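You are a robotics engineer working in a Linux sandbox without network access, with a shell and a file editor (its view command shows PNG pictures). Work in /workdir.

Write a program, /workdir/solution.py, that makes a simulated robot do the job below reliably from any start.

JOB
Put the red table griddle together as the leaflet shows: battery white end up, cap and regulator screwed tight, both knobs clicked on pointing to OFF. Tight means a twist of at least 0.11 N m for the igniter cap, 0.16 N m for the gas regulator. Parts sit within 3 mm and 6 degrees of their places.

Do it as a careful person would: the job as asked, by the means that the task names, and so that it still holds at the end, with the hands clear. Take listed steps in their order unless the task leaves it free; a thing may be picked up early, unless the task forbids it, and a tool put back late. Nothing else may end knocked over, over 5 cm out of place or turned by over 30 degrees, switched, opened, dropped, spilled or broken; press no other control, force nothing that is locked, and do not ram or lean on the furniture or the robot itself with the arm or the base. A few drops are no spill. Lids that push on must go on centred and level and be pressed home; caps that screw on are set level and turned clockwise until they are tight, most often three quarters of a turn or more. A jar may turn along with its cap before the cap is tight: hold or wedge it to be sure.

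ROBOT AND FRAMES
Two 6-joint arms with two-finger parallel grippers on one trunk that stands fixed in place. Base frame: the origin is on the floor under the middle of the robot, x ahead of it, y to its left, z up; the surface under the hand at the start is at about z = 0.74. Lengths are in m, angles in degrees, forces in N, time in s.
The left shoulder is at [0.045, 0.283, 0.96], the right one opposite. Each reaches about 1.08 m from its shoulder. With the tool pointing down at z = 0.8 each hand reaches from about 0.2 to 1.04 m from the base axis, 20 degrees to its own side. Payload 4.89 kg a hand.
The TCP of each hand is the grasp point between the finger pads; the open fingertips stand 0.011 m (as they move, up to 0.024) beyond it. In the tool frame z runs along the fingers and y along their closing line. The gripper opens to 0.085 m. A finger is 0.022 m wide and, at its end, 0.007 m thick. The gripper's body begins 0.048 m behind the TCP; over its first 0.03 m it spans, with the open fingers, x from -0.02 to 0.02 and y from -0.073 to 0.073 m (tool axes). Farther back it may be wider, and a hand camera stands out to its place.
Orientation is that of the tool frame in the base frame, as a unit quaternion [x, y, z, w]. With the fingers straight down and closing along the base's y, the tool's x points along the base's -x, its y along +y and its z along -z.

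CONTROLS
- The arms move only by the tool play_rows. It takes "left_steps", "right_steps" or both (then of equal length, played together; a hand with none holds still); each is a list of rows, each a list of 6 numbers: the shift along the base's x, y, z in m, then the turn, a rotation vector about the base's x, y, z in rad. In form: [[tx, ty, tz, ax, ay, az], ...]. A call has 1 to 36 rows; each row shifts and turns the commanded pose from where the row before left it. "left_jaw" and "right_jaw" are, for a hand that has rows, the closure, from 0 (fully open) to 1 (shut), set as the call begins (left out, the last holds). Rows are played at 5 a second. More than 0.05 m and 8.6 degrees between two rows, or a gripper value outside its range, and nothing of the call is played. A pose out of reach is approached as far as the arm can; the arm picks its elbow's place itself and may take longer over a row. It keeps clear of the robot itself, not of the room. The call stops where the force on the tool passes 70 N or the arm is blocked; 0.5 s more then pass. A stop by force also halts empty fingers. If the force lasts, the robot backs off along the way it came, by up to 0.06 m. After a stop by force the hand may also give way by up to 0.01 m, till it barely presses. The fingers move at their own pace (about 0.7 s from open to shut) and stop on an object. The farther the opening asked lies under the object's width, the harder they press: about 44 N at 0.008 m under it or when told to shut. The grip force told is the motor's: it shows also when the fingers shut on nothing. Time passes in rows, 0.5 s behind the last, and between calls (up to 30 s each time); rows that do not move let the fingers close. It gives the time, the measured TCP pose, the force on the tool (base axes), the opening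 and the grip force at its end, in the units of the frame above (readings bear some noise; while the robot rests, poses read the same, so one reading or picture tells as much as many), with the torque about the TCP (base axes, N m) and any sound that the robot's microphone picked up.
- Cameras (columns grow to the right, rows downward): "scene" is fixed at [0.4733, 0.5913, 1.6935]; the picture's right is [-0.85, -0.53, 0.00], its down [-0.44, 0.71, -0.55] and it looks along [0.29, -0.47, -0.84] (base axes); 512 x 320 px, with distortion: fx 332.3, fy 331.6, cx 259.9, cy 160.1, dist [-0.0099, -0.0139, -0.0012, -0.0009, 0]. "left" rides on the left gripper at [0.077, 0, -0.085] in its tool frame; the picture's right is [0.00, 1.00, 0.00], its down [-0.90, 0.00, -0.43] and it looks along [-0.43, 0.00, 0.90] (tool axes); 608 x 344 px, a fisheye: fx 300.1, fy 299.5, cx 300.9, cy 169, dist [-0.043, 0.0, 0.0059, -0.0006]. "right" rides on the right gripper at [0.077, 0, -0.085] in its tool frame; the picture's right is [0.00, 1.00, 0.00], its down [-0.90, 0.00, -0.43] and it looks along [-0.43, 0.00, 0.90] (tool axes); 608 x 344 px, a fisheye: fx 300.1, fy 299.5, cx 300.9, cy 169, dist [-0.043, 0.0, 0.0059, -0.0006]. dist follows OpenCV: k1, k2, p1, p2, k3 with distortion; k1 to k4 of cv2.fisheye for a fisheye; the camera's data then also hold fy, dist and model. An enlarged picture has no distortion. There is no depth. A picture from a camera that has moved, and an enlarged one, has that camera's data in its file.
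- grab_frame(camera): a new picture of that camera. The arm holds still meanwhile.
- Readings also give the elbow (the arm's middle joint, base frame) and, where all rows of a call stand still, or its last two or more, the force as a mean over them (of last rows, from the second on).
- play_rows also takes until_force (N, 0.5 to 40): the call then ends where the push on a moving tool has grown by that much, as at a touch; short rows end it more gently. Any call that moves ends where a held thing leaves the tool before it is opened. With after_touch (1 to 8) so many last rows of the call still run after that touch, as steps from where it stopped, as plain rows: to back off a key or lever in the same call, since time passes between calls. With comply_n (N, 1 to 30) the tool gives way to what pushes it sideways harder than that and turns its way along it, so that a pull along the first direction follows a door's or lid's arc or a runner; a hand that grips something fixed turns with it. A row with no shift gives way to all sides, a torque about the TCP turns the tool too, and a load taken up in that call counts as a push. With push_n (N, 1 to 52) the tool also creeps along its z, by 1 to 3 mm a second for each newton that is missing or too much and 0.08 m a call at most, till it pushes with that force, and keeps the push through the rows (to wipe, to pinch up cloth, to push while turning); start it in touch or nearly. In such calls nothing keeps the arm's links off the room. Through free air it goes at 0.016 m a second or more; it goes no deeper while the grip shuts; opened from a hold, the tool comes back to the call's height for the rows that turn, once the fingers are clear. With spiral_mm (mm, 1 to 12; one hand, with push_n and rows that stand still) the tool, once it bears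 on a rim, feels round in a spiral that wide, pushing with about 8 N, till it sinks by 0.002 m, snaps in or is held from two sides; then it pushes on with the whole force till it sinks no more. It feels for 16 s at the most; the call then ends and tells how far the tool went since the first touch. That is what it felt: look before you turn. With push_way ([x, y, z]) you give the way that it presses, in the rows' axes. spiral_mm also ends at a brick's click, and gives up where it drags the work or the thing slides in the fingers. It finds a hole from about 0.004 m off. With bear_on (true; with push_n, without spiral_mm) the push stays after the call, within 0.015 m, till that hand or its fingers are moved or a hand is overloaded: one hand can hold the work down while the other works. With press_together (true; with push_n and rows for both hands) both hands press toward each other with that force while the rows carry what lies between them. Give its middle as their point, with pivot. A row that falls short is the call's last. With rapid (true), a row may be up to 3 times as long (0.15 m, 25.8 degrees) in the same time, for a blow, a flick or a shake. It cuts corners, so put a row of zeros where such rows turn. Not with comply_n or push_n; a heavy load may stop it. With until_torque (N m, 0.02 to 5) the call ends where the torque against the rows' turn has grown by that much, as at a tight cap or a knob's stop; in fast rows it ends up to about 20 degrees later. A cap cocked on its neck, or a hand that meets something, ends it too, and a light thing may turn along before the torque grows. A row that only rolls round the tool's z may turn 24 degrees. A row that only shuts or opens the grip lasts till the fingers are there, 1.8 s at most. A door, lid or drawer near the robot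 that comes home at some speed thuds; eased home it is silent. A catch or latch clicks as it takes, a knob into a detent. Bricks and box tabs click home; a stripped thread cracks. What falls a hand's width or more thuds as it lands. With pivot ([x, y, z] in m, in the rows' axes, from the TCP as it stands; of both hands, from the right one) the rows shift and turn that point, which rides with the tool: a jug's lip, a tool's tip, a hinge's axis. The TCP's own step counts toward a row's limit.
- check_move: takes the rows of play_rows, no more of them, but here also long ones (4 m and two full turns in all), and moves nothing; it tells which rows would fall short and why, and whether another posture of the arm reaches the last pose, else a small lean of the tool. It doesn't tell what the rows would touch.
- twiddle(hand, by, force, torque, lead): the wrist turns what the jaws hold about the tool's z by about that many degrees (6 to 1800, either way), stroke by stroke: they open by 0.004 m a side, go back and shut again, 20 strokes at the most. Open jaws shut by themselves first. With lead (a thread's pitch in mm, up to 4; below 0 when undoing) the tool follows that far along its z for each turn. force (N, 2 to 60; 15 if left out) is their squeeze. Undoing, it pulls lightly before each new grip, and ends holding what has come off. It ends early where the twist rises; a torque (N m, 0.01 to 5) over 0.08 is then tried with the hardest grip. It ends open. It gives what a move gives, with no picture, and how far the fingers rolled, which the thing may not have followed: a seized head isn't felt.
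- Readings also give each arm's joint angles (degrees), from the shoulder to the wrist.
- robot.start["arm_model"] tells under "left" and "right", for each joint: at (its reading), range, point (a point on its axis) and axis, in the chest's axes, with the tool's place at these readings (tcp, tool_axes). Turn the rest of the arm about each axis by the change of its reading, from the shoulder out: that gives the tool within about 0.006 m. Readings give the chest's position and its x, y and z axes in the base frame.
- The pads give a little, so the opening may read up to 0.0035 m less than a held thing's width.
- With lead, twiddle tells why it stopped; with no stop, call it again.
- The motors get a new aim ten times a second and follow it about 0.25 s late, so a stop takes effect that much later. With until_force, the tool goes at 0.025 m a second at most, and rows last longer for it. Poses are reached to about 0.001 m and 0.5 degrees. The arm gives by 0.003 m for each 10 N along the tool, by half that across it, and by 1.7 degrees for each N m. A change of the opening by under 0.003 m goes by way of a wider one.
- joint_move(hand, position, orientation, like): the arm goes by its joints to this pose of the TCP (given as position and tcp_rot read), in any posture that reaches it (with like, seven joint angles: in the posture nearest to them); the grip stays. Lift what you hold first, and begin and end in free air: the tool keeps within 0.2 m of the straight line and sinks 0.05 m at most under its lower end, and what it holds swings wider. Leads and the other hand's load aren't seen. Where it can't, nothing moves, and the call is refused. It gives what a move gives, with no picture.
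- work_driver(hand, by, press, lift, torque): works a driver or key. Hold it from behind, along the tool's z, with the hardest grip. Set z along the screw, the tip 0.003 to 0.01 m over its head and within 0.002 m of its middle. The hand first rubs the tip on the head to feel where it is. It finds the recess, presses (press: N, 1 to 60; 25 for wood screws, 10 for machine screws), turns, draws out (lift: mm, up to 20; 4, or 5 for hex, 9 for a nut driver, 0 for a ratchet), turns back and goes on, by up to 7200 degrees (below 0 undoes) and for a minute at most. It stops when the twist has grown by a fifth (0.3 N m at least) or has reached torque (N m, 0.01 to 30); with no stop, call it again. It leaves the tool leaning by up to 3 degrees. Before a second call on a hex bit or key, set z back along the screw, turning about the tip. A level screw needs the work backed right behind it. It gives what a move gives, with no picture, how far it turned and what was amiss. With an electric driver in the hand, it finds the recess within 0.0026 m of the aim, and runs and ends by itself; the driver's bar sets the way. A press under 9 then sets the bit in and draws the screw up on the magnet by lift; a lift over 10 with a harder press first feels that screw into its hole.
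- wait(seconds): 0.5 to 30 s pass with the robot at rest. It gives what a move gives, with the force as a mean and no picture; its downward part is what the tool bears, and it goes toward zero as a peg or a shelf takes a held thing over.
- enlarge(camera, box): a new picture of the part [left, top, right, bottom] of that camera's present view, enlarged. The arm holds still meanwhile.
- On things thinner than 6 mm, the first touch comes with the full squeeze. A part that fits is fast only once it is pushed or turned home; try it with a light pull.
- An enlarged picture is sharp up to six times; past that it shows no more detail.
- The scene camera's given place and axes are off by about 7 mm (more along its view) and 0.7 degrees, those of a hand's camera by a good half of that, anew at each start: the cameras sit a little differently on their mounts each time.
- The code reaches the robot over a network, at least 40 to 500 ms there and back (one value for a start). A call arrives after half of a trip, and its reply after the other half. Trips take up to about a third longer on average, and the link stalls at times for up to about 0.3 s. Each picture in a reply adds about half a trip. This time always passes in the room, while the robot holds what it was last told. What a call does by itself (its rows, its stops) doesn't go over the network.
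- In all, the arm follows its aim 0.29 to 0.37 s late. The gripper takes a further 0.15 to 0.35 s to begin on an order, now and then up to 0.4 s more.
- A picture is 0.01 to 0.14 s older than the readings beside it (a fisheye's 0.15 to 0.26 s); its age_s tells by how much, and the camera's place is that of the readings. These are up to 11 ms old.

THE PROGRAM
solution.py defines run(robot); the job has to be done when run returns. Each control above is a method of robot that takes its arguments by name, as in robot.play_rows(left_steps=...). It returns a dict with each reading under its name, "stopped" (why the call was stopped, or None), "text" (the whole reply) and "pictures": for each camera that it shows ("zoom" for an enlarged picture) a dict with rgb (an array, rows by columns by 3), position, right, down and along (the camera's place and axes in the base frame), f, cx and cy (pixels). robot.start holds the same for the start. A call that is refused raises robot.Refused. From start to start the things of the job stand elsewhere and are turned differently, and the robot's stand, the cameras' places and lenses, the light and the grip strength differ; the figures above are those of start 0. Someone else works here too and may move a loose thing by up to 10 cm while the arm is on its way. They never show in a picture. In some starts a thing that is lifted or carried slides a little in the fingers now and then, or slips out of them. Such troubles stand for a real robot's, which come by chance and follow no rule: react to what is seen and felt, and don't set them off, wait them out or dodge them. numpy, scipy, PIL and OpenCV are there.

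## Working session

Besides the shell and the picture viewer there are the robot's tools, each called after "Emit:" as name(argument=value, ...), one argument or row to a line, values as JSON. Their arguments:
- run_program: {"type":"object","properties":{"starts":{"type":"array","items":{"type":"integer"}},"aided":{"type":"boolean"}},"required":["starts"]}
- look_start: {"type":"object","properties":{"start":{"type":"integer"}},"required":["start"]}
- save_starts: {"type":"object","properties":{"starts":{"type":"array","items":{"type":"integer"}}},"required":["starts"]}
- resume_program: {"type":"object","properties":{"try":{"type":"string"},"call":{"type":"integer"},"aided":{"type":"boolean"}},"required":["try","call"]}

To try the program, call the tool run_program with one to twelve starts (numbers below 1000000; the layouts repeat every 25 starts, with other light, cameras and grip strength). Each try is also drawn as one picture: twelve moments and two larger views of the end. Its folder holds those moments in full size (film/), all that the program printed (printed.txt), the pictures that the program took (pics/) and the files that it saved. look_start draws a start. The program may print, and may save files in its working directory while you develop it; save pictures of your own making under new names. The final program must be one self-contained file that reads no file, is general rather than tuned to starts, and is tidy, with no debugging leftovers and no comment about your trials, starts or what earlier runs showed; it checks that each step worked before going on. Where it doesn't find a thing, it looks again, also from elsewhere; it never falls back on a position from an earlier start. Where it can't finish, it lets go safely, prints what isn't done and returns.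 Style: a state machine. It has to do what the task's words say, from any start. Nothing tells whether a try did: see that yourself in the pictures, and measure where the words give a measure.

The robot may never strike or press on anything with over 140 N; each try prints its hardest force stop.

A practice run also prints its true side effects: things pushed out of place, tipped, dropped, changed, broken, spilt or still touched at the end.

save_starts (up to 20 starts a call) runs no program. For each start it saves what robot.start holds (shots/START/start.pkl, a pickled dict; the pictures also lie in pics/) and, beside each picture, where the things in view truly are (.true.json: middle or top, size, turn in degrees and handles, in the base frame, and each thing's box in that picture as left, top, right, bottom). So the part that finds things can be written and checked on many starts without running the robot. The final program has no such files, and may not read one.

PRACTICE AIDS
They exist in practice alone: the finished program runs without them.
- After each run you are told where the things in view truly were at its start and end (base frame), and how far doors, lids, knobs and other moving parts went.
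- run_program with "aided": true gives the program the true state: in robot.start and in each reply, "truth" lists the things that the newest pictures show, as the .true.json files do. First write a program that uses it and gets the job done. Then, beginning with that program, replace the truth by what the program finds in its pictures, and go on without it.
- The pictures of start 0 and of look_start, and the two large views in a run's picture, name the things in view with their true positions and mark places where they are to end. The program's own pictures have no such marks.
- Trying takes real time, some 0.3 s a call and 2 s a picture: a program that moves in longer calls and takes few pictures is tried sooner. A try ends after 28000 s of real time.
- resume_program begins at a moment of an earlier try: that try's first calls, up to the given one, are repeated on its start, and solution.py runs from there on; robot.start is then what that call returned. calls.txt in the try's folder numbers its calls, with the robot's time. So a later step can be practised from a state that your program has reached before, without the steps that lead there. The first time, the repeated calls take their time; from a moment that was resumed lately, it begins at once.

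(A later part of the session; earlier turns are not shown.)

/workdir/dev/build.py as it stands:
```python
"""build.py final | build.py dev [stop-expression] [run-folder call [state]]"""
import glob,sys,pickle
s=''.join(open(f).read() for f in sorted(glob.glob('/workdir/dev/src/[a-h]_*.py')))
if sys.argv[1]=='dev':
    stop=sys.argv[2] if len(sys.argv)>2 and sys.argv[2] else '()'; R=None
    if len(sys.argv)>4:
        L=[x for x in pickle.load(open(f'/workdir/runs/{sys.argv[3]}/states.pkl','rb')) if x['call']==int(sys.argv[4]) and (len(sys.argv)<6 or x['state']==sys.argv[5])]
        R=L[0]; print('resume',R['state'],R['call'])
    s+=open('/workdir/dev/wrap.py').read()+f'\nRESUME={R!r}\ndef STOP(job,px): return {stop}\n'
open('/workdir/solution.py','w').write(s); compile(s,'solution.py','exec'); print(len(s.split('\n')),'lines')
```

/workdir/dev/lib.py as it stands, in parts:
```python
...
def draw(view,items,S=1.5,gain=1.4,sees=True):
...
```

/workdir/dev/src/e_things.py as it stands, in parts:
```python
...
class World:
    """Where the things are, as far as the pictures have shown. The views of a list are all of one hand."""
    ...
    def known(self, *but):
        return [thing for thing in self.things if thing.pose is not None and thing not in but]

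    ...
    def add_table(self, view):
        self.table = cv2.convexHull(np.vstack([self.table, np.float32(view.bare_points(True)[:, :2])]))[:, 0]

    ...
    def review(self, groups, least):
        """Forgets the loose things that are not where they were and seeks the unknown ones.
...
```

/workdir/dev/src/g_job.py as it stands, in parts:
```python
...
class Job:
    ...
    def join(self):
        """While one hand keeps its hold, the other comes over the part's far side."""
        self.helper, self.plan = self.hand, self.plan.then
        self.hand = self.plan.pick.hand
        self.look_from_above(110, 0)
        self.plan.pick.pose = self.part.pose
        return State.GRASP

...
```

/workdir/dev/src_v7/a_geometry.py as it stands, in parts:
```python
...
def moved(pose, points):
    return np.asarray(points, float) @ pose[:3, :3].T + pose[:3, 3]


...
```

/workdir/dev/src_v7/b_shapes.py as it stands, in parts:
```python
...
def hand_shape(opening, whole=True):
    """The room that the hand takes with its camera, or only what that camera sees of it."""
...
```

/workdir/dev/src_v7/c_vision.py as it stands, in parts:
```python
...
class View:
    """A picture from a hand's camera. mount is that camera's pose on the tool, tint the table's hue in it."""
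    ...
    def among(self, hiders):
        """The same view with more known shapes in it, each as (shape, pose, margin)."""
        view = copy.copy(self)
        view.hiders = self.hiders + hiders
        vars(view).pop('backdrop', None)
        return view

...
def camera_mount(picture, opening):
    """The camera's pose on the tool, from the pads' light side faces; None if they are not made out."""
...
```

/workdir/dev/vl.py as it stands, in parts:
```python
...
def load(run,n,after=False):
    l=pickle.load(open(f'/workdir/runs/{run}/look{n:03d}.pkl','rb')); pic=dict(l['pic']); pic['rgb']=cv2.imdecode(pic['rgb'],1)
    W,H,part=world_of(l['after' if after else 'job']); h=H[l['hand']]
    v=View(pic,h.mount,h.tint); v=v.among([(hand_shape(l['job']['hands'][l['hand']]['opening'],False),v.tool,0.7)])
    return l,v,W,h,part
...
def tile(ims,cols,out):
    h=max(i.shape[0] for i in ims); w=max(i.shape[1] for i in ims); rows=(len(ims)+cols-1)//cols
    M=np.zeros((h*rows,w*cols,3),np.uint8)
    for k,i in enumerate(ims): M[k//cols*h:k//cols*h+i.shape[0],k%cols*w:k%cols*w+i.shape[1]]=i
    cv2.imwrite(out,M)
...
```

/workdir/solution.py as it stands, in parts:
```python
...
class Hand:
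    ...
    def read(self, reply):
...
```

```bash
cd /workdir/dev; for s in 129 130; do sed -n '/^UNSCREW/,$p' ../runs/035_start$s/log.txt | grep -A1 "twid\|^[A-Z!]\|confirm" | grep -v "^--\|look r" | cut -c1-250 | head -75; echo; done
```

```text
UNSCREW #51 igniter cap 
   #52 t=226 r play n=5 {'right_jaw': 0.55} p=[652.7 181.9 891.2] F=[0.2, 0.4, 0.5] w=38.2 g=0.1 
   #56 t=303 r twid n=0 {'by': -900, 'torque': 0.44, 'lead': -2} p=[652.5 181.9 824.5] F=[-0.2, 0.5, 0.4] w=41.2 g=0.1 ['fingers rolled: -890.0', 'strokes: 6']
   #57 t=336 r twid n=0 {'by': -900, 'torque': 0.44, 'lead': -2} p=[652.1 181.9 830. ] F=[0.2, -0.6, 0.0] w=27.3 g=34.8 ['fingers rolled: -360.0', 'strokes: 3', 'stopped: it has come off its thread and is still held']
   #58 t=338 r play n=6  p=[651.8 182.1 843.1] F=[-0.4, 0.5, 0.1] w=27.3 g=34.5 
RETRY #59 igniter cap 
   #60 t=341 r play n=2  p=[651.9 182.1 852.9] F=[-0.2, 0.8, 0.3] w=27.3 g=34.2 
AIM #60 igniter cap 
      confirm body m=0.72 d=[ 0.4  0.2  0.1  0.  -0.   0.2] at [789.  80. 740.] 0.4s
      confirm igniter cap m=0.78 d=[-0.  -0.  -3.3  0.  -0.3  0. ] at [651. 183. 822.] 0.1s
SEAT #61 igniter cap 
   #62 t=347 r play n=18  p=[652.2 181.9 852.4] F=[-0.3, 0.5, 0.3] w=27.3 g=35.3 
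RELEASE #69 igniter cap 
SCREW #69 igniter cap 
   #70 t=362 r play n=1 {'right_jaw': 0.55} p=[651.4 181.6 825.3] F=[-0.2, 0.4, 0.7] w=38.4 g=0.1 
   #72 t=430 r twid n=0 {'by': 1080, 'torque': 0.22, 'lead': 2} p=[651.5 181.5 817.4] F=[0.3, -0.2, -0.1] w=41.2 g=0.1 ['fingers rolled: 1030.0', 'strokes: 7']
   #73 t=455 r twid n=0 {'by': 1080, 'torque': 0.22, 'lead': 2} p=[651.3 181.6 817.3] F=[0.4, 0.1, -0.2] w=41.2 g=0.0 ['fingers rolled: 80.0', 'strokes: 3', 'stopped: the twist at the wrist rose to the torque asked for']
   #74 t=456 r play n=1 {'right_jaw': 0.4} p=[651.3 181.6 817.4] F=[0.0, -0.2, -0.2] w=51.1 g=0.1 
CHECK #76 igniter cap 
      confirm body m=0.84 d=[-0.9  0.2  0.1  0.   0.   0. ] at [789.  80. 740.] 0.3s
      confirm igniter cap m=0.96 d=[ 0.6 -0.1  0.3  0.1  0.3  0. ] at [650. 182. 789.] 0.1s
CHOOSE #77 igniter cap 
APPROACH #77 gas regulator 
   #78 t=465 r play n=15 {'right_jaw': 0.29} p=[ 896.3 -312.   852.2] F=[0.0, -0.5, 0.4] w=60.4 g=0.0 
      confirm gas regulator m=0.00 d=[ 0. -0.  0.  0.  0.  0.] at [ 895. -312.  740.] 0.2s
!!! TROUBLE the gas regulator is not where it was
      plan SEAT [r w36+20 c0.1 lean0 hd8 at[ 895. -312.  783.]] -> [r w36+9 c0.1 lean0 hd18 at[662. -37. 840.]] 0.4s
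RECOVER #79 gas regulator 
   #80 t=467 r play n=1 {'right_jaw': 0.17} p=[ 896.2 -311.8  852.2] F=[0.5, -0.7, -0.3] w=70.3 g=0.0 
LOOK_AROUND #81 gas regulator 
   #82 t=473 r play n=17 {'right_jaw': 0.0} p=[ 870.1 -274.5  900.3] F=[-0.7, 0.3, 0.0] w=85.1 g=0.1 
      confirm battery holder m=0.94 d=[ 0.1  0.1 -0.  -0.   0.  -0.2] at [ 939. -173.  740.] 0.2s
      confirm burner tube m=0.84 d=[ 0.7 -0.3 -0.  -0.  -0.  -0.1] at [ 802. -117.  740.] 0.3s
      confirm burner tube m=0.85 d=[ 0.8 -0.5 -0.   0.  -0.   0. ] at [ 739. -182.  740.] 0.2s
      confirm knob m=0.71 d=[ 0.5 -0.3 -0.  -0.  -0.   1.9] at [ 734. -329.  740.] 0.2s
      confirm gas regulator m=0.00 d=[ 0. -0.  0.  0.  0.  0.] at [ 895. -312.  740.] 0.3s
      confirm drip cup m=0.91 d=[-0.3 -0.6  0.1 -0.   0.   0.1] at [ 975. -278.  739.] 0.2s
      hunt gas regulator m=0.88 at [ 866. -246.  765.] up [-0. -0.  1.] 1.2s
CHOOSE #87 gas regulator 
APPROACH #87 gas regulator 
   #88 t=497 r play n=14 {'right_jaw': 0.29} p=[ 866.5 -247.4  851.8] F=[0.1, 0.0, 1.2] w=60.7 g=0.1 
      confirm gas regulator m=0.94 d=[-0.  -0.1 -0.  -0.  -0.   0.1] at [ 866. -246.  740.] 0.1s
      plan SEAT [r w36+20 c0.1 lean0 hd21 at[ 866. -246.  783.]] -> [r w36+9 c0.1 lean0 hd18 at[662. -37. 840.]] 0.3s
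APPROACH #89 gas regulator 
      plan SEAT [r w36+20 c0.0 lean0 hd14 at[ 866. -246.  783.]] -> [r w36+9 c0.1 lean0 hd18 at[662. -37. 840.]] 0.0s
GRASP #89 gas regulator 
   #90 t=500 r play n=1 {'right_jaw': 0.34} p=[ 866.6 -246.1  851.9] F=[-0.6, 0.4, -0.4] w=56.3 g=0.0 
      confirm gas regulator m=0.93 d=[ -0.1  -0.1  -0.   -0.   -0.  -16. ] at [ 866. -246.  740.] 0.2s
   #93 t=506 r play n=1  p=[ 865.9 -246.6  783.1] F=[0.4, 0.8, -0.7] w=56.3 g=0.0 
CARRY #94 gas regulator 
   #95 t=513 r play n=17  p=[662.5 -36.5 877.3] F=[-0.4, -0.2, -1.3] w=35.9 g=34.5 
AIM #95 gas regulator 
      confirm body m=0.90 d=[ 0.2  0.8 -0.1  0.   0.   0.4] at [789.  81. 740.] 0.2s
      confirm gas regulator m=0.82 d=[-0.1 -0.   0.  -0.   0.2 -0. ] at [662. -36. 835.] 0.1s
SEAT #96 gas regulator 
   #97 t=515 r play n=1  p=[663.1 -37.7 877.4] F=[0.2, -0.2, -1.3] w=35.9 g=34.4 
RELEASE #100 gas regulator 
SCREW #100 gas regulator 
   #101 t=522 r play n=1 {'right_jaw': 0.46} p=[663.1 -38.3 839.5] F=[-0.6, 0.5, -0.5] w=45.7 g=0.0 
   #103 t=593 r twid n=0 {'by': 1080, 'torque': 0.3, 'lead': 1.5} p=[663.6 -38.1 837.5] F=[0.1, -0.7, 0.8] w=53.4 g=0.0 ['fingers rolled: 1050.0', 'strokes: 7']
   #104 t=644 r twid n=0 {'by': 1080, 'torque': 0.3, 'lead': 1.5} p=[663.9 -37.7 836.8] F=[-0.4, 0.6, -0.2] w=53.4 g=0.0 ['fingers rolled: 382.0', 'strokes: 5', 'stopped: the twist at the wrist rose to the torque asked for']
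   #105 t=645 r play n=1 {'right_jaw': 0.25} p=[664.  -37.7 836.8] F=[0.5, 0.1, -0.5] w=63.9 g=0.2 
UNSCREW #107 gas regulator 
   #108 t=651 r play n=2 {'right_jaw': 0.46} p=[663.5 -36.8 910.1] F=[0.7, 0.2, 0.3] w=45.9 g=0.2 
   #115 t=730 r twid n=0 {'by': -900, 'torque': 0.6, 'lead': -1.5} p=[663.4 -38.1 843.5] F=[0.3, 0.6, 0.4] w=53.7 g=0.1 ['fingers rolled: -870.0', 'strokes: 6']
   #116 t=799 r twid n=0 {'by': -900, 'torque': 0.6, 'lead': -1.5} p=[663.9 -38.7 848.1] F=[0.1, -0.2, 0.5] w=53.7 g=0.1 ['fingers rolled: -720.0', 'strokes: 5']
   #117 t=863 r twid n=0 {'by': -900, 'torque': 0.6, 'lead': -1.5} p=[663.7 -38.7 855.6] F=[0.2, -0.3, -1.4] w=35.3 g=34.2 ['fingers rolled: -720.0', 'strokes: 5', 'stopped: it has come off its thread and is still held']
   #118 t=865 r play n=6  p=[663.  -37.2 867.6] F=[-0.4, 0.4, -2.9] w=35.3 g=34.5 
RETRY #119 gas regulator 
   #120 t=868 r play n=2  p=[663.2 -37.3 878.2] F=[0.2, -0.6, -0.7] w=35.3 g=34.0 
AIM #120 gas regulator 
      confirm body m=0.80 d=[ 0.3 -0.5 -0.1  0.  -0.  -0.3] at [789.  80. 740.] 0.5s
      confirm gas regulator m=0.73 d=[ -0.5   0.3 -10.4   0.5   0.5   0. ] at [662. -36. 824.] 0.1s
SEAT #121 gas regulator 
   #122 t=874 r play n=15  p=[663.3 -38.2 877.5] F=[0.0, 0.0, -0.9] w=35.3 g=34.1 

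UNSCREW #68 igniter cap 
   #69 t=225 r play n=5 {'right_jaw': 0.55} p=[678.5 203.9 892.8] F=[-0.7, 0.2, -0.5] w=38.3 g=0.0 
   #74 t=298 r twid n=0 {'by': -900, 'torque': 0.44, 'lead': -2} p=[679.2 204.  825.3] F=[0.8, 1.0, 0.1] w=41.3 g=0.2 ['fingers rolled: -890.0', 'strokes: 6']
   #75 t=330 r twid n=0 {'by': -900, 'torque': 0.44, 'lead': -2} p=[678.9 204.3 832.4] F=[-0.9, -0.3, -0.5] w=27.3 g=35.6 ['fingers rolled: -360.0', 'strokes: 3', 'stopped: it has come off its thread and is still held']
   #76 t=332 r play n=6  p=[679.8 204.4 844.3] F=[0.4, 0.5, 0.2] w=27.3 g=35.5 
RETRY #77 igniter cap 
   #78 t=333 r play n=2  p=[678.4 204.6 854.7] F=[-0.2, 0.0, 0.8] w=27.3 g=35.8 
AIM #78 igniter cap 
      confirm body m=0.85 d=[ 0.4  0.1 -0.   0.  -0.   0.3] at [810.  94. 740.] 0.1s
      confirm igniter cap m=0.84 d=[ 0.1  0.  -5.3  0.1 -0.3  0. ] at [678. 206. 821.] 0.1s
SEAT #79 igniter cap 
   #80 t=338 r play n=18  p=[680.3 204.3 853.4] F=[0.1, 0.0, 0.1] w=27.3 g=36.0 
RELEASE #82 igniter cap 
SCREW #82 igniter cap 
   #83 t=344 r play n=1 {'right_jaw': 0.55} p=[678.6 203.9 826.9] F=[0.5, 0.4, 0.1] w=38.3 g=0.1 
   #88 t=411 r twid n=0 {'by': 1080, 'torque': 0.22, 'lead': 2} p=[678.6 203.1 816.8] F=[0.0, 0.9, 0.4] w=41.2 g=0.0 ['fingers rolled: 1030.0', 'strokes: 7']
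   #89 t=435 r twid n=0 {'by': 1080, 'torque': 0.22, 'lead': 2} p=[678.9 203.5 816.4] F=[-0.5, 0.5, -0.7] w=41.2 g=0.0 ['fingers rolled: 61.0', 'strokes: 3', 'stopped: the twist at the wrist rose to the torque asked for']
   #90 t=436 r play n=1 {'right_jaw': 0.4} p=[678.9 203.5 816.4] F=[0.0, -0.3, -0.2] w=51.3 g=0.2 
CHECK #92 igniter cap 
      confirm body m=0.83 d=[-0.9 -0.3  0.2  0.   0.   0.1] at [809.  93. 740.] 0.3s
      confirm igniter cap m=0.90 d=[ 0.6 -0.2  0.3 -0.1  0.3 -0. ] at [678. 205. 788.] 0.1s
CHOOSE #93 igniter cap 
APPROACH #93 gas regulator 
   #94 t=443 r play n=15 {'right_jaw': 0.29} p=[ 864.5 -323.5  849.8] F=[0.1, -0.5, 0.4] w=60.2 g=0.2 
      confirm gas regulator m=0.86 d=[-0.3  0.3 -0.  -0.  -0.  -0. ] at [ 862. -323.  740.] 0.1s
      plan SEAT [r w36+20 c0.1 lean0 hd21 at[ 862. -323.  783.]] -> [r w36+9 c0.0 lean0 hd14 at[675. -15. 840.]] 0.3s
APPROACH #95 gas regulator 
      plan SEAT [r w36+20 c0.1 lean0 hd18 at[ 862. -323.  783.]] -> [r w36+9 c0.0 lean0 hd14 at[675. -15. 840.]] 0.0s
GRASP #95 gas regulator 
   #96 t=445 r play n=1 {'right_jaw': 0.34} p=[ 862.3 -324.6  850.2] F=[-0.9, 0.2, 0.3] w=56.0 g=0.1 
      confirm gas regulator m=0.84 d=[ 0.5 -0.   0.  -0.  -0.  -0.2] at [ 862. -323.  740.] 0.2s
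   #99 t=451 r play n=1 {'right_jaw': 1.0} p=[ 861.6 -324.8  782.2] F=[0.4, 0.5, -0.2] w=36.1 g=35.5 
CARRY #99 gas regulator 
   #100 t=456 r play n=20  p=[671.1 -15.9 878.3] F=[-0.6, 0.6, -1.4] w=36.1 g=35.8 
AIM #100 gas regulator 
      confirm body m=0.85 d=[-0.4  0.5  0.   0.   0.   0.1] at [809.  94. 740.] 0.2s
      confirm gas regulator m=0.79 d=[-0.8 -0.  -0.7  0.   1.   0. ] at [671. -15. 836.] 0.1s
SEAT #101 gas regulator 
   #102 t=457 r play n=1  p=[676.2 -16.7 879.1] F=[-0.1, -1.0, -1.8] w=36.1 g=35.6 
RELEASE #107 gas regulator 
SCREW #107 gas regulator 
   #108 t=469 r play n=1 {'right_jaw': 0.46} p=[674.7 -16.7 838.6] F=[0.4, -0.3, -0.5] w=45.7 g=0.1 
   #111 t=540 r twid n=0 {'by': 1080, 'torque': 0.3, 'lead': 1.5} p=[676.  -16.  835.2] F=[0.2, -0.2, -0.8] w=53.9 g=0.1 ['fingers rolled: 1040.0', 'strokes: 7']
   #112 t=587 r twid n=0 {'by': 1080, 'torque': 0.3, 'lead': 1.5} p=[675.5 -16.3 834.1] F=[0.8, -0.1, 0.5] w=53.9 g=0.1 ['fingers rolled: 384.0', 'strokes: 5', 'stopped: the twist at the wrist rose to the torque asked for']
   #113 t=588 r play n=1 {'right_jaw': 0.25} p=[675.5 -16.3 834.1] F=[0.0, -0.5, 0.3] w=64.1 g=0.1 
UNSCREW #115 gas regulator 
   #116 t=593 r play n=2 {'right_jaw': 0.46} p=[674.8 -15.  910.9] F=[1.1, 0.2, 0.2] w=46.5 g=0.0 
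   #120 t=666 r twid n=0 {'by': -900, 'torque': 0.6, 'lead': -1.5} p=[675.9 -16.7 844.3] F=[-0.3, 0.3, -0.4] w=53.5 g=0.0 ['fingers rolled: -880.0', 'strokes: 6']
   #121 t=729 r twid n=0 {'by': -900, 'torque': 0.6, 'lead': -1.5} p=[676.8 -15.8 852.5] F=[0.5, -0.5, -1.5] w=35.5 g=36.0 ['fingers rolled: -720.0', 'strokes: 5', 'stopped: it has come off its thread and is still held']
   #122 t=730 r play n=6  p=[675.2 -15.6 864.6] F=[0.0, -0.6, -1.8] w=35.5 g=36.1 
RETRY #123 gas regulator 
   #124 t=732 r play n=2  p=[675.3 -16.6 874.3] F=[0.4, 0.3, -2.3] w=35.5 g=35.9 
AIM #124 gas regulator 
      confirm body m=0.80 d=[ 1.1 -0.6 -0.1  0.  -0.  -0.1] at [810.  93. 740.] 0.5s
      confirm gas regulator m=0.68 d=[-0.2 -0.2 -7.8 -0.4  0.3 -0. ] at [675. -16. 823.] 0.1s
SEAT #125 gas regulator 
   #126 t=737 r play n=17  p=[675.7 -15.8 875.3] F=[-0.1, 0.0, -1.0] w=35.5 g=36.5 
RELEASE #130 gas regulator 
SCREW #130 gas regulator 
   #131 t=744 r play n=1 {'right_jaw': 0.46} p=[675.9 -16.4 847.3] F=[0.6, 0.2, -0.6] w=46.5 g=0.0 
   #133 t=811 r twid n=0 {'by': 1080, 'torque': 0.3, 'lead': 1.5} p=[675.8 -16.2 837. ] F=[0.4, -0.6, -0.1] w=53.6 g=0.0 ['fingers rolled: 1040.0', 'strokes: 7']
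   #134 t=859 r twid n=0 {'by': 1080, 'torque': 0.3, 'lead': 1.5} p=[675.3 -16.3 836. ] F=[-0.8, 0.6, -0.9] w=53.6 g=0.1 ['fingers rolled: 390.0', 'strokes: 5', 'stopped: the twist at the wrist rose to the torque asked for']
   #135 t=860 r play n=1 {'right_jaw': 0.25} p=[675.3 -16.3 836. ] F=[-0.3, 0.0, 0.4] w=63.7 g=0.1 
CHECK #137 gas regulator 
      confirm body m=0.88 d=[-0.8 -0.   0.1 -0.   0.  -0.1] at [809.  93. 740.] 0.1s
      confirm gas regulator m=0.95 d=[ 0.2 -0.1  0.2  0.1  0.1  0. ] at [675. -15. 791.] 0.1s
CHOOSE #138 gas regulator 
PARK #138 gas regulator 
   #139 t=865 r play n=1 {'right_jaw': 0.17} p=[675.8 -16.7 898.4] F=[0.3, 1.4, -0.5] w=70.3 g=0.1 
```

```bash
cd /workdir/dev; cp -r src src_v8; python build.py final; cd ..; grep -ho "heard: [^']*" runs/03*/log.txt | sort | uniq -c | sort -rn | head; python -m pyflakes solution.py 2>&1 | head -3; python - <<'E'
import ast,re,collections
s=open('/workdir/solution.py').read(); t=ast.parse(s)
words=collections.Counter(re.findall(r'\w+',s)); names=set()
for n in ast.walk(t):
    if isinstance(n,(ast.FunctionDef,ast.ClassDef)): names.add(n.name)
    if isinstance(n,(ast.Import,ast.ImportFrom)): names|={(a.asname or a.name).split('.')[0] for a in n.names}
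    if isinstance(n,ast.Name) and isinstance(n.ctx,ast.Store): names.add(n.id)
    if isinstance(n,ast.Attribute) and isinstance(n.ctx,ast.Store): names.add(n.attr)
print('used once:',[n for n in names if words[n]==1 and n.upper() not in s.split("State = enum")[1][:300]])
print(max(map(len,s.split('\n'))), re.findall(r'.*(?:truth|pickle|open\(|imwrite|imread|TODO|debug|trial|earlier).*',s))
print(re.findall(r'.*print\(.*',s))
E
sed -n 1,60p solution.py
```

```text
2319 lines
     36 heard: snap
     10 heard: thud
      3 heard: pop
      1 heard: thud, thud
python3.13: No module named pyflakes
used once: []
120 []
["                print(f'{state.name}: {trouble}')", "        print('Not done: ' + ', '.join(left) if left else 'The griddle is put together.')", "                print(f'The {hand.side} camera does not make out its fingers.')", "                print('Not found: ' + ', '.join(thing.kind.name for thing in missing))"]
"""Puts the table griddle together in the leaflet's order.

Things are found by matching their shapes with pictures from the hands' cameras. The state machine, Job, takes each
part through APPROACH, GRASP, CARRY, AIM, SEAT, RELEASE and CHECK; the knobs also go through CLICK, the cap and the
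regulator through SCREW. A step that fails leads to RECOVER, where the hands let go safely, and to a new look; a part
that has fallen is then taken from where it lies.
"""
import copy
import enum
import itertools
import re
from dataclasses import dataclass, field, replace
from functools import cached_property, lru_cache, partial
from operator import attrgetter

import cv2
import numpy as np
from scipy.spatial import ConvexHull
from scipy.spatial.transform import Rotation

inv = np.linalg.inv
norm = np.linalg.norm


# ---------------------------------------------------------------- poses
# A pose is a 4 x 4 matrix. Lengths are in mm and angles in degrees throughout.

def motion(v):
    """The pose for a shift v[:3] and a rotation vector v[3:]."""
    pose = np.eye(4)
    pose[:3, :3] = cv2.Rodrigues(np.radians(np.array(v[3:], float)))[0]
    pose[:3, 3] = v[:3]
    return pose


def shift(x=0, y=0, z=0):
    return motion([x, y, z, 0, 0, 0])


def turn(x=0, y=0, z=0):
    return motion([0, 0, 0, x, y, z])


UP, DOWN = np.array([0.0, 0, 1]), turn(y=180)


def rotvec(pose):
    return np.degrees(cv2.Rodrigues(np.ascontiguousarray(pose[:3, :3]))[0].ravel())


def moved(pose, points):
    return np.asarray(points, float) @ pose[:3, :3].T + pose[:3, 3]


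def about(point, v):
    """The motion v taken about a point."""
    return shift(*point) @ motion(v) @ shift(*-np.asarray(point, float))


def unit(v):
```

Emit:
run_program(
  starts=[12,13,14],
)

```text
start 12: the program ran to its end; ended at 887 s after 333 calls; force stops 0; side effects: none; picture: runs/036_start12/film.png
truly, at the start (base frame, m): table griddle body middle [0.782, 0.084, 0.781], turned -90.0 degrees; burner tube middle [0.795, -0.107, 0.749], turned -97.0 degrees; burner tube middle [0.775, -0.188, 0.749], turned -92.0 degrees; igniter battery middle [0.909, -0.202, 0.771], turned -111.0 degrees; short wind guard middle [0.933, 0.39, 0.772], turned -109.0 degrees; short wind guard middle [0.971, 0.377, 0.772], turned -109.0 degrees; long wind guard middle [1.008, 0.364, 0.772], turned -109.0 degrees; drip cup middle [0.919, -0.282, 0.76], turned -99.0 degrees; small cooking plate middle [0.725, 0.431, 0.759], turned -94.0 degrees; control knob middle [0.693, -0.269, 0.75], turned -45.0 degrees; control knob middle [0.783, -0.252, 0.75], turned -122.0 degrees; igniter cap middle [0.837, -0.247, 0.75], turned -88.0 degrees; gas regulator middle [0.849, -0.322, 0.765], turned -112.0 degrees; battery holder middle [0.909, -0.202, 0.75], turned -111.0 degrees; orange napkin middle [0.725, -0.641, 0.746]
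truly, at the end (base frame, m): table griddle body middle [0.781, 0.085, 0.781], turned -89.0 degrees; burner tube middle [0.791, 0.145, 0.783], turned -89.0 degrees; burner tube middle [0.794, 0.025, 0.783], turned -89.0 degrees; igniter battery middle [0.658, 0.194, 0.781], turned -103.0 degrees; short wind guard middle [0.79, 0.231, 0.8], turned -179.0 degrees; short wind guard middle [0.795, -0.06, 0.8], turned -179.0 degrees; long wind guard middle [0.888, 0.121, 0.8], turned 90.0 degrees; drip cup middle [0.912, -0.016, 0.786], turned -90.0 degrees; small cooking plate middle [0.802, 0.085, 0.827], turned -89.0 degrees; control knob middle [0.66, 0.04, 0.798], turned -90.0 degrees; control knob middle [0.659, 0.126, 0.798], turned -90.0 degrees; igniter cap middle [0.658, 0.193, 0.798], turned -121.0 degrees; gas regulator middle [0.661, -0.027, 0.815], turned -113.0 degrees; orange napkin middle [0.725, -0.641, 0.746]; folded grey t-shirt middle [0.443, 0.774, 0.771], turned 1.0 degrees; folded grey t-shirt middle [0.439, 0.783, 0.75], turned -1.0 degrees
The griddle is put together.

start 13: the program ran to its end; ended at 725 s after 274 calls; force stops 0; side effects: none; picture: runs/036_start13/film.png
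truly, at the start (base frame, m): table griddle body middle [0.804, 0.075, 0.781], turned -86.0 degrees; burner tube middle [0.78, -0.115, 0.749], turned -90.0 degrees; burner tube middle [0.777, -0.177, 0.749], turned -81.0 degrees; igniter battery middle [0.926, -0.137, 0.771], turned -84.0 degrees; short wind guard middle [0.897, 0.393, 0.772], turned -86.0 degrees; short wind guard middle [0.937, 0.396, 0.772], turned -86.0 degrees; long wind guard middle [0.976, 0.399, 0.772], turned -86.0 degrees; drip cup middle [0.929, -0.248, 0.76], turned -111.0 degrees; small cooking plate middle [0.745, 0.466, 0.759], turned -87.0 degrees; control knob middle [0.651, -0.132, 0.75], turned -29.0 degrees; control knob middle [0.799, -0.333, 0.75], turned -136.0 degrees; igniter cap middle [0.856, -0.277, 0.75], turned -88.0 degrees; gas regulator middle [0.862, -0.337, 0.765], turned -99.0 degrees
truly, at the end (base frame, m): table griddle body middle [0.804, 0.075, 0.781], turned -86.0 degrees; burner tube middle [0.812, 0.136, 0.783], turned -86.0 degrees; burner tube middle [0.821, 0.017, 0.783], turned -86.0 degrees; short wind guard middle [0.806, 0.221, 0.8], turned 4.0 degrees; short wind guard middle [0.827, -0.07, 0.8], turned 4.0 degrees; long wind guard middle [0.909, 0.117, 0.8], turned -86.0 degrees; drip cup middle [0.94, -0.017, 0.786], turned -85.0 degrees; small cooking plate middle [0.827, 0.077, 0.827], turned -86.0 degrees; control knob middle [0.686, 0.024, 0.798], turned -86.0 degrees; control knob middle [0.68, 0.109, 0.798], turned -87.0 degrees; igniter cap middle [0.676, 0.176, 0.798], turned -144.0 degrees; gas regulator middle [0.691, -0.043, 0.815], turned -86.0 degrees; orange napkin middle [0.725, -0.641, 0.746]; folded grey t-shirt middle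 [0.443, 0.774, 0.771], turned 1.0 degrees; folded grey t-shirt middle [0.439, 0.783, 0.75], turned -1.0 degrees
The griddle is put together.

start 14: the program ran to its end; ended at 744 s after 279 calls; force stops 0; side effects: none; picture: runs/036_start14/film.png
truly, at the start (base frame, m): table griddle body middle [0.796, 0.082, 0.781], turned -91.0 degrees; burner tube middle [0.795, -0.117, 0.749], turned -90.0 degrees; burner tube middle [0.743, -0.167, 0.749], turned -97.0 degrees; igniter battery middle [1.005, -0.122, 0.771], turned -76.0 degrees; short wind guard middle [0.879, 0.368, 0.772], turned -83.0 degrees; short wind guard middle [0.919, 0.373, 0.772], turned -83.0 degrees; long wind guard middle [0.959, 0.378, 0.772], turned -83.0 degrees; drip cup middle [0.988, -0.246, 0.76], turned -86.0 degrees; small cooking plate middle [0.714, 0.427, 0.759], turned -91.0 degrees; control knob middle [0.674, -0.257, 0.75], turned -87.0 degrees; control knob middle [0.731, -0.34, 0.75], turned -131.0 degrees; igniter cap middle [0.937, -0.124, 0.75], turned -122.0 degrees; gas regulator middle [0.864, -0.353, 0.765], turned -83.0 degrees; guard block middle [0.919, 0.373, 0.75], turned -83.0 degrees; orange napkin middle [0.725, -0.641, 0.746]
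truly, at the end (base frame, m): table griddle body middle [0.795, 0.082, 0.781], turned -91.0 degrees; burner tube middle [0.806, 0.022, 0.783], turned -91.0 degrees; burner tube middle [0.808, 0.142, 0.783], turned -91.0 degrees; igniter battery middle [0.676, 0.193, 0.781], turned -79.0 degrees; short wind guard middle [0.809, 0.227, 0.8], turned -1.0 degrees; short wind guard middle [0.805, -0.064, 0.8], turned -1.0 degrees; long wind guard middle [0.904, 0.116, 0.8], turned -91.0 degrees; drip cup middle [0.923, -0.022, 0.786], turned -91.0 degrees; small cooking plate middle [0.818, 0.082, 0.827], turned -91.0 degrees; control knob middle [0.675, 0.127, 0.798], turned -91.0 degrees; control knob middle [0.674, 0.041, 0.798], turned -91.0 degrees; igniter cap middle [0.676, 0.194, 0.798], turned -149.0 degrees; gas regulator middle [0.673, -0.026, 0.815], turned -80.0 degrees; folded grey t-shirt middle [0.443, 0.774, 0.771], turned 1.0 degrees; orange napkin middle [0.725, -0.641, 0.746]; folded grey t-shirt middle [0.439, 0.783, 0.75], turned -1.0 degrees
GRASP: the burner tube is not between the fingers
The griddle is put together.
```

View /workdir/runs/036_start12/film.png

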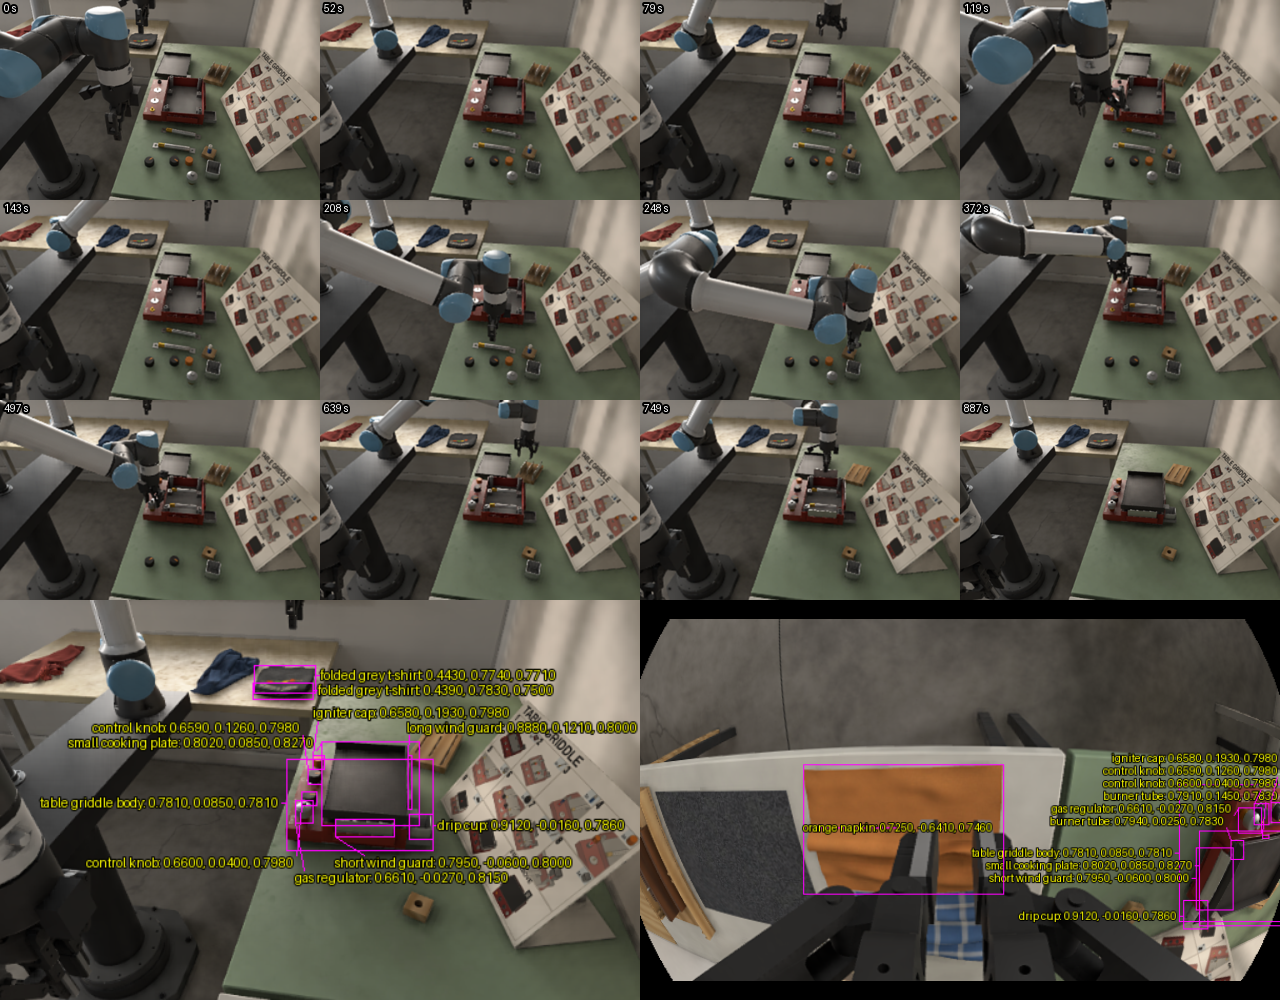

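```bash
cd /workdir/runs/036_start12; ls . film | head -40; ls pics | wc -l; cat printed.txt
```

```text
.:
calls.txt
film
film.png
pics
printed.txt
solution.py

film:
00_0s.png
01_52s.png
02_79s.png
03_119s.png
04_143s.png
05_208s.png
06_248s.png
07_372s.png
08_497s.png
09_639s.png
10_749s.png
11_887s.png
170
The griddle is put together.
```

```bash
cd /workdir/runs/036_start12; sed -n 1,80p calls.txt | awk '{printf "%s:%s:%s  ",$1,$2,substr($4,1,4)}'; echo; ls pics | head -8; cat pics/$(ls pics | grep json | sed -n 6p); cat /workdir/dev/t11.py
```

```text
1:1.6:play  2:1.7:enla  3:3.8:play  4:4.0:enla  5:6.2:play  6:6.3:enla  7:8.2:play  8:8.3:enla  9:11.2:play  10:13.6:play  11:13.7:enla  12:15.6:play  13:15.7:enla  14:18.4:play  15:18.6:enla  16:51.8:play  17:55.7:play  18:55.8:enla  19:59.8:play  20:60.0:enla  21:64.0:play  22:64.1:enla  23:72.2:play  24:75.9:play  25:76.1:enla  26:79.2:play  27:79.3:enla  28:84.3:play  29:84.5:enla  30:87.5:play  31:90.7:play  32:90.9:enla  33:95.9:play  34:96.1:enla  35:99.1:play  36:99.3:enla  37:119.2:play  38:119.4:enla  39:125.7:play  40:125.8:enla  41:129.5:play  42:133.1:play  43:133.2:enla  44:139.5:play  45:139.6:enla  46:143.3:play  47:143.4:enla  48:172.3:play  49:176.2:play  50:176.3:enla  51:179.5:play  52:183.5:play  53:183.6:enla  54:185.1:play  55:186.6:play  56:190.6:play  57:190.7:enla  58:192.2:play  59:195.0:play  60:196.0:play  61:198.6:play  62:200.0:play  63:201.2:play  64:202.9:play  65:203.0:enla  66:207.5:play  67:207.7:enla  68:210.2:play  69:214.2:play  70:214.3:enla  71:215.7:play  72:217.3:play  73:220.9:play  74:221.0:enla  75:222.5:play  76:225.3:play  77:226.3:play  78:227.4:play  79:228.4:play  80:229.4:play  
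000_left.json
000_left.png
000_right.json
000_right.png
000_scene.json
000_scene.png
002_zoom.json
002_zoom.png
{"position": [0.7651, -0.2385, 1.0949], "right": [0.0007, 1.0, -0.002], "down": [0.9036, 0.0003, 0.4286], "along": [0.4286, -0.0021, -0.9036], "f": 395.2, "cx": 303.6, "cy": 296.4, "age_s": 0.158}"""offline: survey + plans for each part"""
from vl import *
def _st(s): return f"{s.hand.side[0]} w{s.hold.width}+{s.spare} c{s.cost:.1f} lean{angle(-s.tool[:3,2],UP):.0f} hd{heading(s.tool):.0f}"
def _pl(p): return 'none' if p is None else f"{p.purpose.name} [{_st(p.pick)}] -> [{_st(p.put)}]"+(' then '+_pl(p.then) if p.then else '')
if __name__=='__main__':
  for run in sys.argv[1:]:
    L=[load(run,n,True) for n in looks(run)[:5]]; Wo=L[-1][2]
    W=World(); views={'left':[],'right':[]}
    for l,v,*_ in L: views[l['hand']].append(v); W.add_table(v)
    t0=time.time(); out=[]
    for t in W.loose():
        t1=time.time(); m,T=W.seek(t,views.values())
        if m>.76: W.place(t,T)
        d=min([norm(moved(P,sh.centre)-moved(T,t.shape.centre)) for _,sh,P in truth_things([x for l in L for x in l[0]['truth']]) if sh is t.shape],default=-1) if T is not None else -1
        out.append(f"{t.kind.name.split()[-1]} {m:.2f}/{d:.1f}")
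    W.note_clutter(views['left']+views['right']); pickle.dump(([(t.local,t.home) for t in W.things],W.table,W.clutter),open(f'/tmp/world_{run}.pkl','wb'))
    print(run,len(W.clutter),f'{time.time()-t0:.0f}s',' '.join(out),flush=True)
```

```bash
cd /workdir/dev; cat > fin.py <<'E'
"""views from the pictures of a run of the final program"""
from vl import *
def pic(run,n):
    d=json.load(open(f'/workdir/runs/{run}/pics/{n:03d}_zoom.json')); d['rgb']=cv2.imread(f'/workdir/runs/{run}/pics/{n:03d}_zoom.png')[...,::-1].copy(); return d
class Cam:
    def __init__(s,run,side): s.run=run; s.mount=camera_mount(pic(run,2 if side=='left' else 4),51.3); s.tint=None
    def look(s,n,opening=85.3):
        v=View(pic(s.run,n),s.mount,s.tint); s.tint=v.tint; return v.among([(hand_shape(opening,False),v.tool,0.7)])
def stock(W,groups,least):
    seek0=World.seek; out=[]
    def seek(w,t,g):
        m,T=seek0(w,t,g); out.append(f"{t.kind.name.split()[-1]} {m:.2f} {None if T is None else moved(T,t.shape.centre)[:2].round()}"); return m,T
    World.seek=seek; miss=W.review(groups,least); World.seek=seek0; print(' | '.join(out)); return miss
if __name__=='__main__':
  for run in sys.argv[1:]:
    L,R=Cam(run,'left'),Cam(run,'right'); V={'right':[R.look(n) for n in (6,8)],'left':[L.look(n) for n in (11,13,15)]}; W=World()
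    for v in V['right']+V['left']: W.add_table(v)
    miss=stock(W,V.values(),.76)
  tile([draw(v,[(t.shape,t.pose) for t in W.known()]+[(t.shape,T) for t,(m,T) in miss.items() if T is not None],.82) for v in V['right']+V['left']],3,'/workdir/pics/v.png')
E
OMP_NUM_THREADS=1 python fin.py 036_start13 036_start14 036_start12
```

```text
Traceback (most recent call last):
  File "/workdir/dev/fin.py", line 16, in <module>
    L,R=Cam(run,'left'),Cam(run,'right'); V={'right':[R.look(n) for n in (6,8)],'left':[L.look(n) for n in (11,13,15)]}; W=World()
                                                      ~~~~~~^^^
  File "/workdir/dev/fin.py", line 8, in look
    v=View(pic(s.run,n),s.mount,s.tint); s.tint=v.tint; return v.among([(hand_shape(opening,False),v.tool,0.7)])
           ~~~^^^^^^^^^
  File "/workdir/dev/fin.py", line 4, in pic
    d=json.load(open(f'/workdir/runs/{run}/pics/{n:03d}_zoom.json')); d['rgb']=cv2.imread(f'/workdir/runs/{run}/pics/{n:03d}_zoom.png')[...,::-1].copy(); return d
                ~~~~^^^^^^^^^^^^^^^^^^^^^^^^^^^^^^^^^^^^^^^^^^^^^^^
FileNotFoundError: [Errno 2] No such file or directory: '/workdir/runs/036_start13/pics/006_zoom.json'
```

View /workdir/pics/v.png

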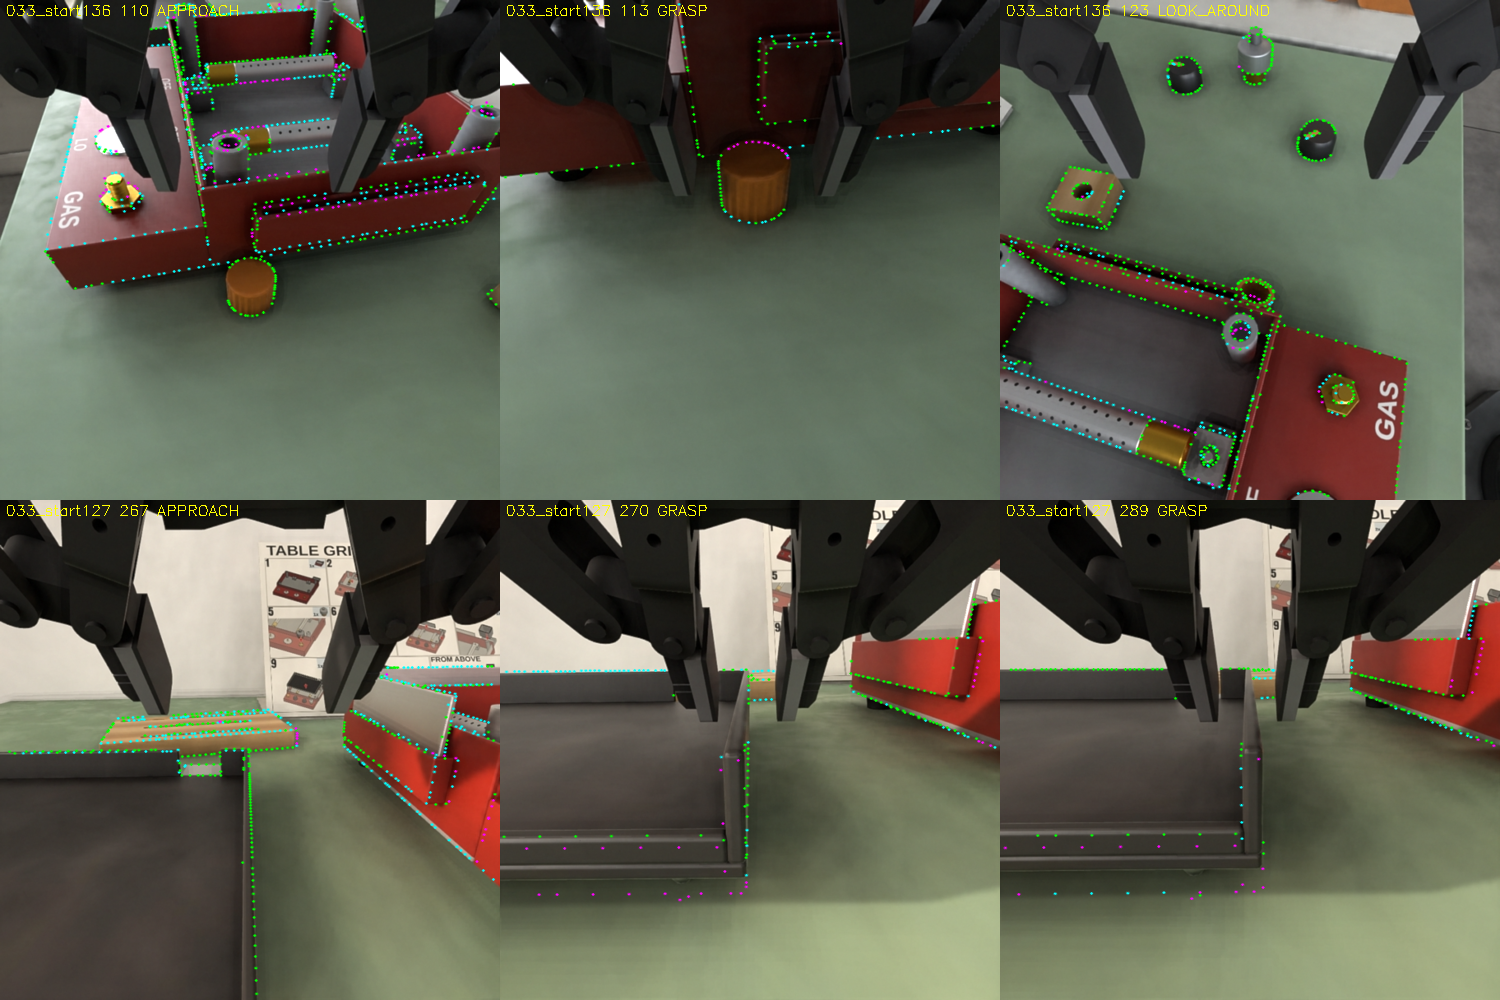

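```bash
cd /workdir/dev; for s in 12 13 14; do ls ../runs/036_start$s/pics | grep zoom.png | head -14 | cut -c1-3 | tr '\n' ' '; echo; head -24 ../runs/036_start$s/calls.txt | awk '{printf "%s:%s:%s  ",$1,$2,substr($4,1,4)}'; echo; done; OMP_NUM_THREADS=1 python fin.py 036_start12
```

```text
002 004 007 009 013 015 018 022 025 027 031 034 037 041 
1:1.6:play  2:1.7:enla  3:3.8:play  4:4.0:enla  5:6.2:play  6:6.3:enla  7:8.2:play  8:8.3:enla  9:11.2:play  10:13.6:play  11:13.7:enla  12:15.6:play  13:15.7:enla  14:18.4:play  15:18.6:enla  16:51.8:play  17:55.7:play  18:55.8:enla  19:59.8:play  20:60.0:enla  21:64.0:play  22:64.1:enla  23:72.2:play  24:75.9:play  
002 004 007 009 012 015 018 021 025 029 033 043 046 050 
1:1.6:play  2:1.7:enla  3:4.2:play  4:4.3:enla  5:6.3:play  6:6.5:enla  7:10.0:play  8:10.2:enla  9:13.0:play  10:13.2:enla  11:16.1:play  12:17.9:play  13:18.1:enla  14:20.2:play  15:20.4:enla  16:23.9:play  17:24.1:enla  18:58.3:play  19:61.9:play  20:62.1:enla  21:65.2:play  22:69.2:play  23:69.4:enla  24:71.4:play  
002 004 007 009 013 015 018 021 025 031 034 036 039 043 
1:1.6:play  2:1.7:enla  3:3.7:play  4:3.8:enla  5:6.2:play  6:6.3:enla  7:8.2:play  8:8.4:enla  9:11.2:play  10:13.2:play  11:13.3:enla  12:15.2:play  13:15.3:enla  14:18.0:play  15:18.1:enla  16:50.8:play  17:50.9:enla  18:53.5:play  19:57.7:play  20:57.8:enla  21:59.6:play  22:61.8:play  23:66.1:play  24:69.1:play  Traceback (most recent call last):
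  File "/workdir/dev/fin.py", line 16, in <module>
    L,R=Cam(run,'left'),Cam(run,'right'); V={'right':[R.look(n) for n in (6,8)],'left':[L.look(n) for n in (11,13,15)]}; W=World()
                                                      ~~~~~~^^^
  File "/workdir/dev/fin.py", line 8, in look
    v=View(pic(s.run,n),s.mount,s.tint); s.tint=v.tint; return v.among([(hand_shape(opening,False),v.tool,0.7)])
           ~~~^^^^^^^^^
  File "/workdir/dev/fin.py", line 4, in pic
    d=json.load(open(f'/workdir/runs/{run}/pics/{n:03d}_zoom.json')); d['rgb']=cv2.imread(f'/workdir/runs/{run}/pics/{n:03d}_zoom.png')[...,::-1].copy(); return d
                ~~~~^^^^^^^^^^^^^^^^^^^^^^^^^^^^^^^^^^^^^^^^^^^^^^^
FileNotFoundError: [Errno 2] No such file or directory: '/workdir/runs/036_start12/pics/006_zoom.json'
```

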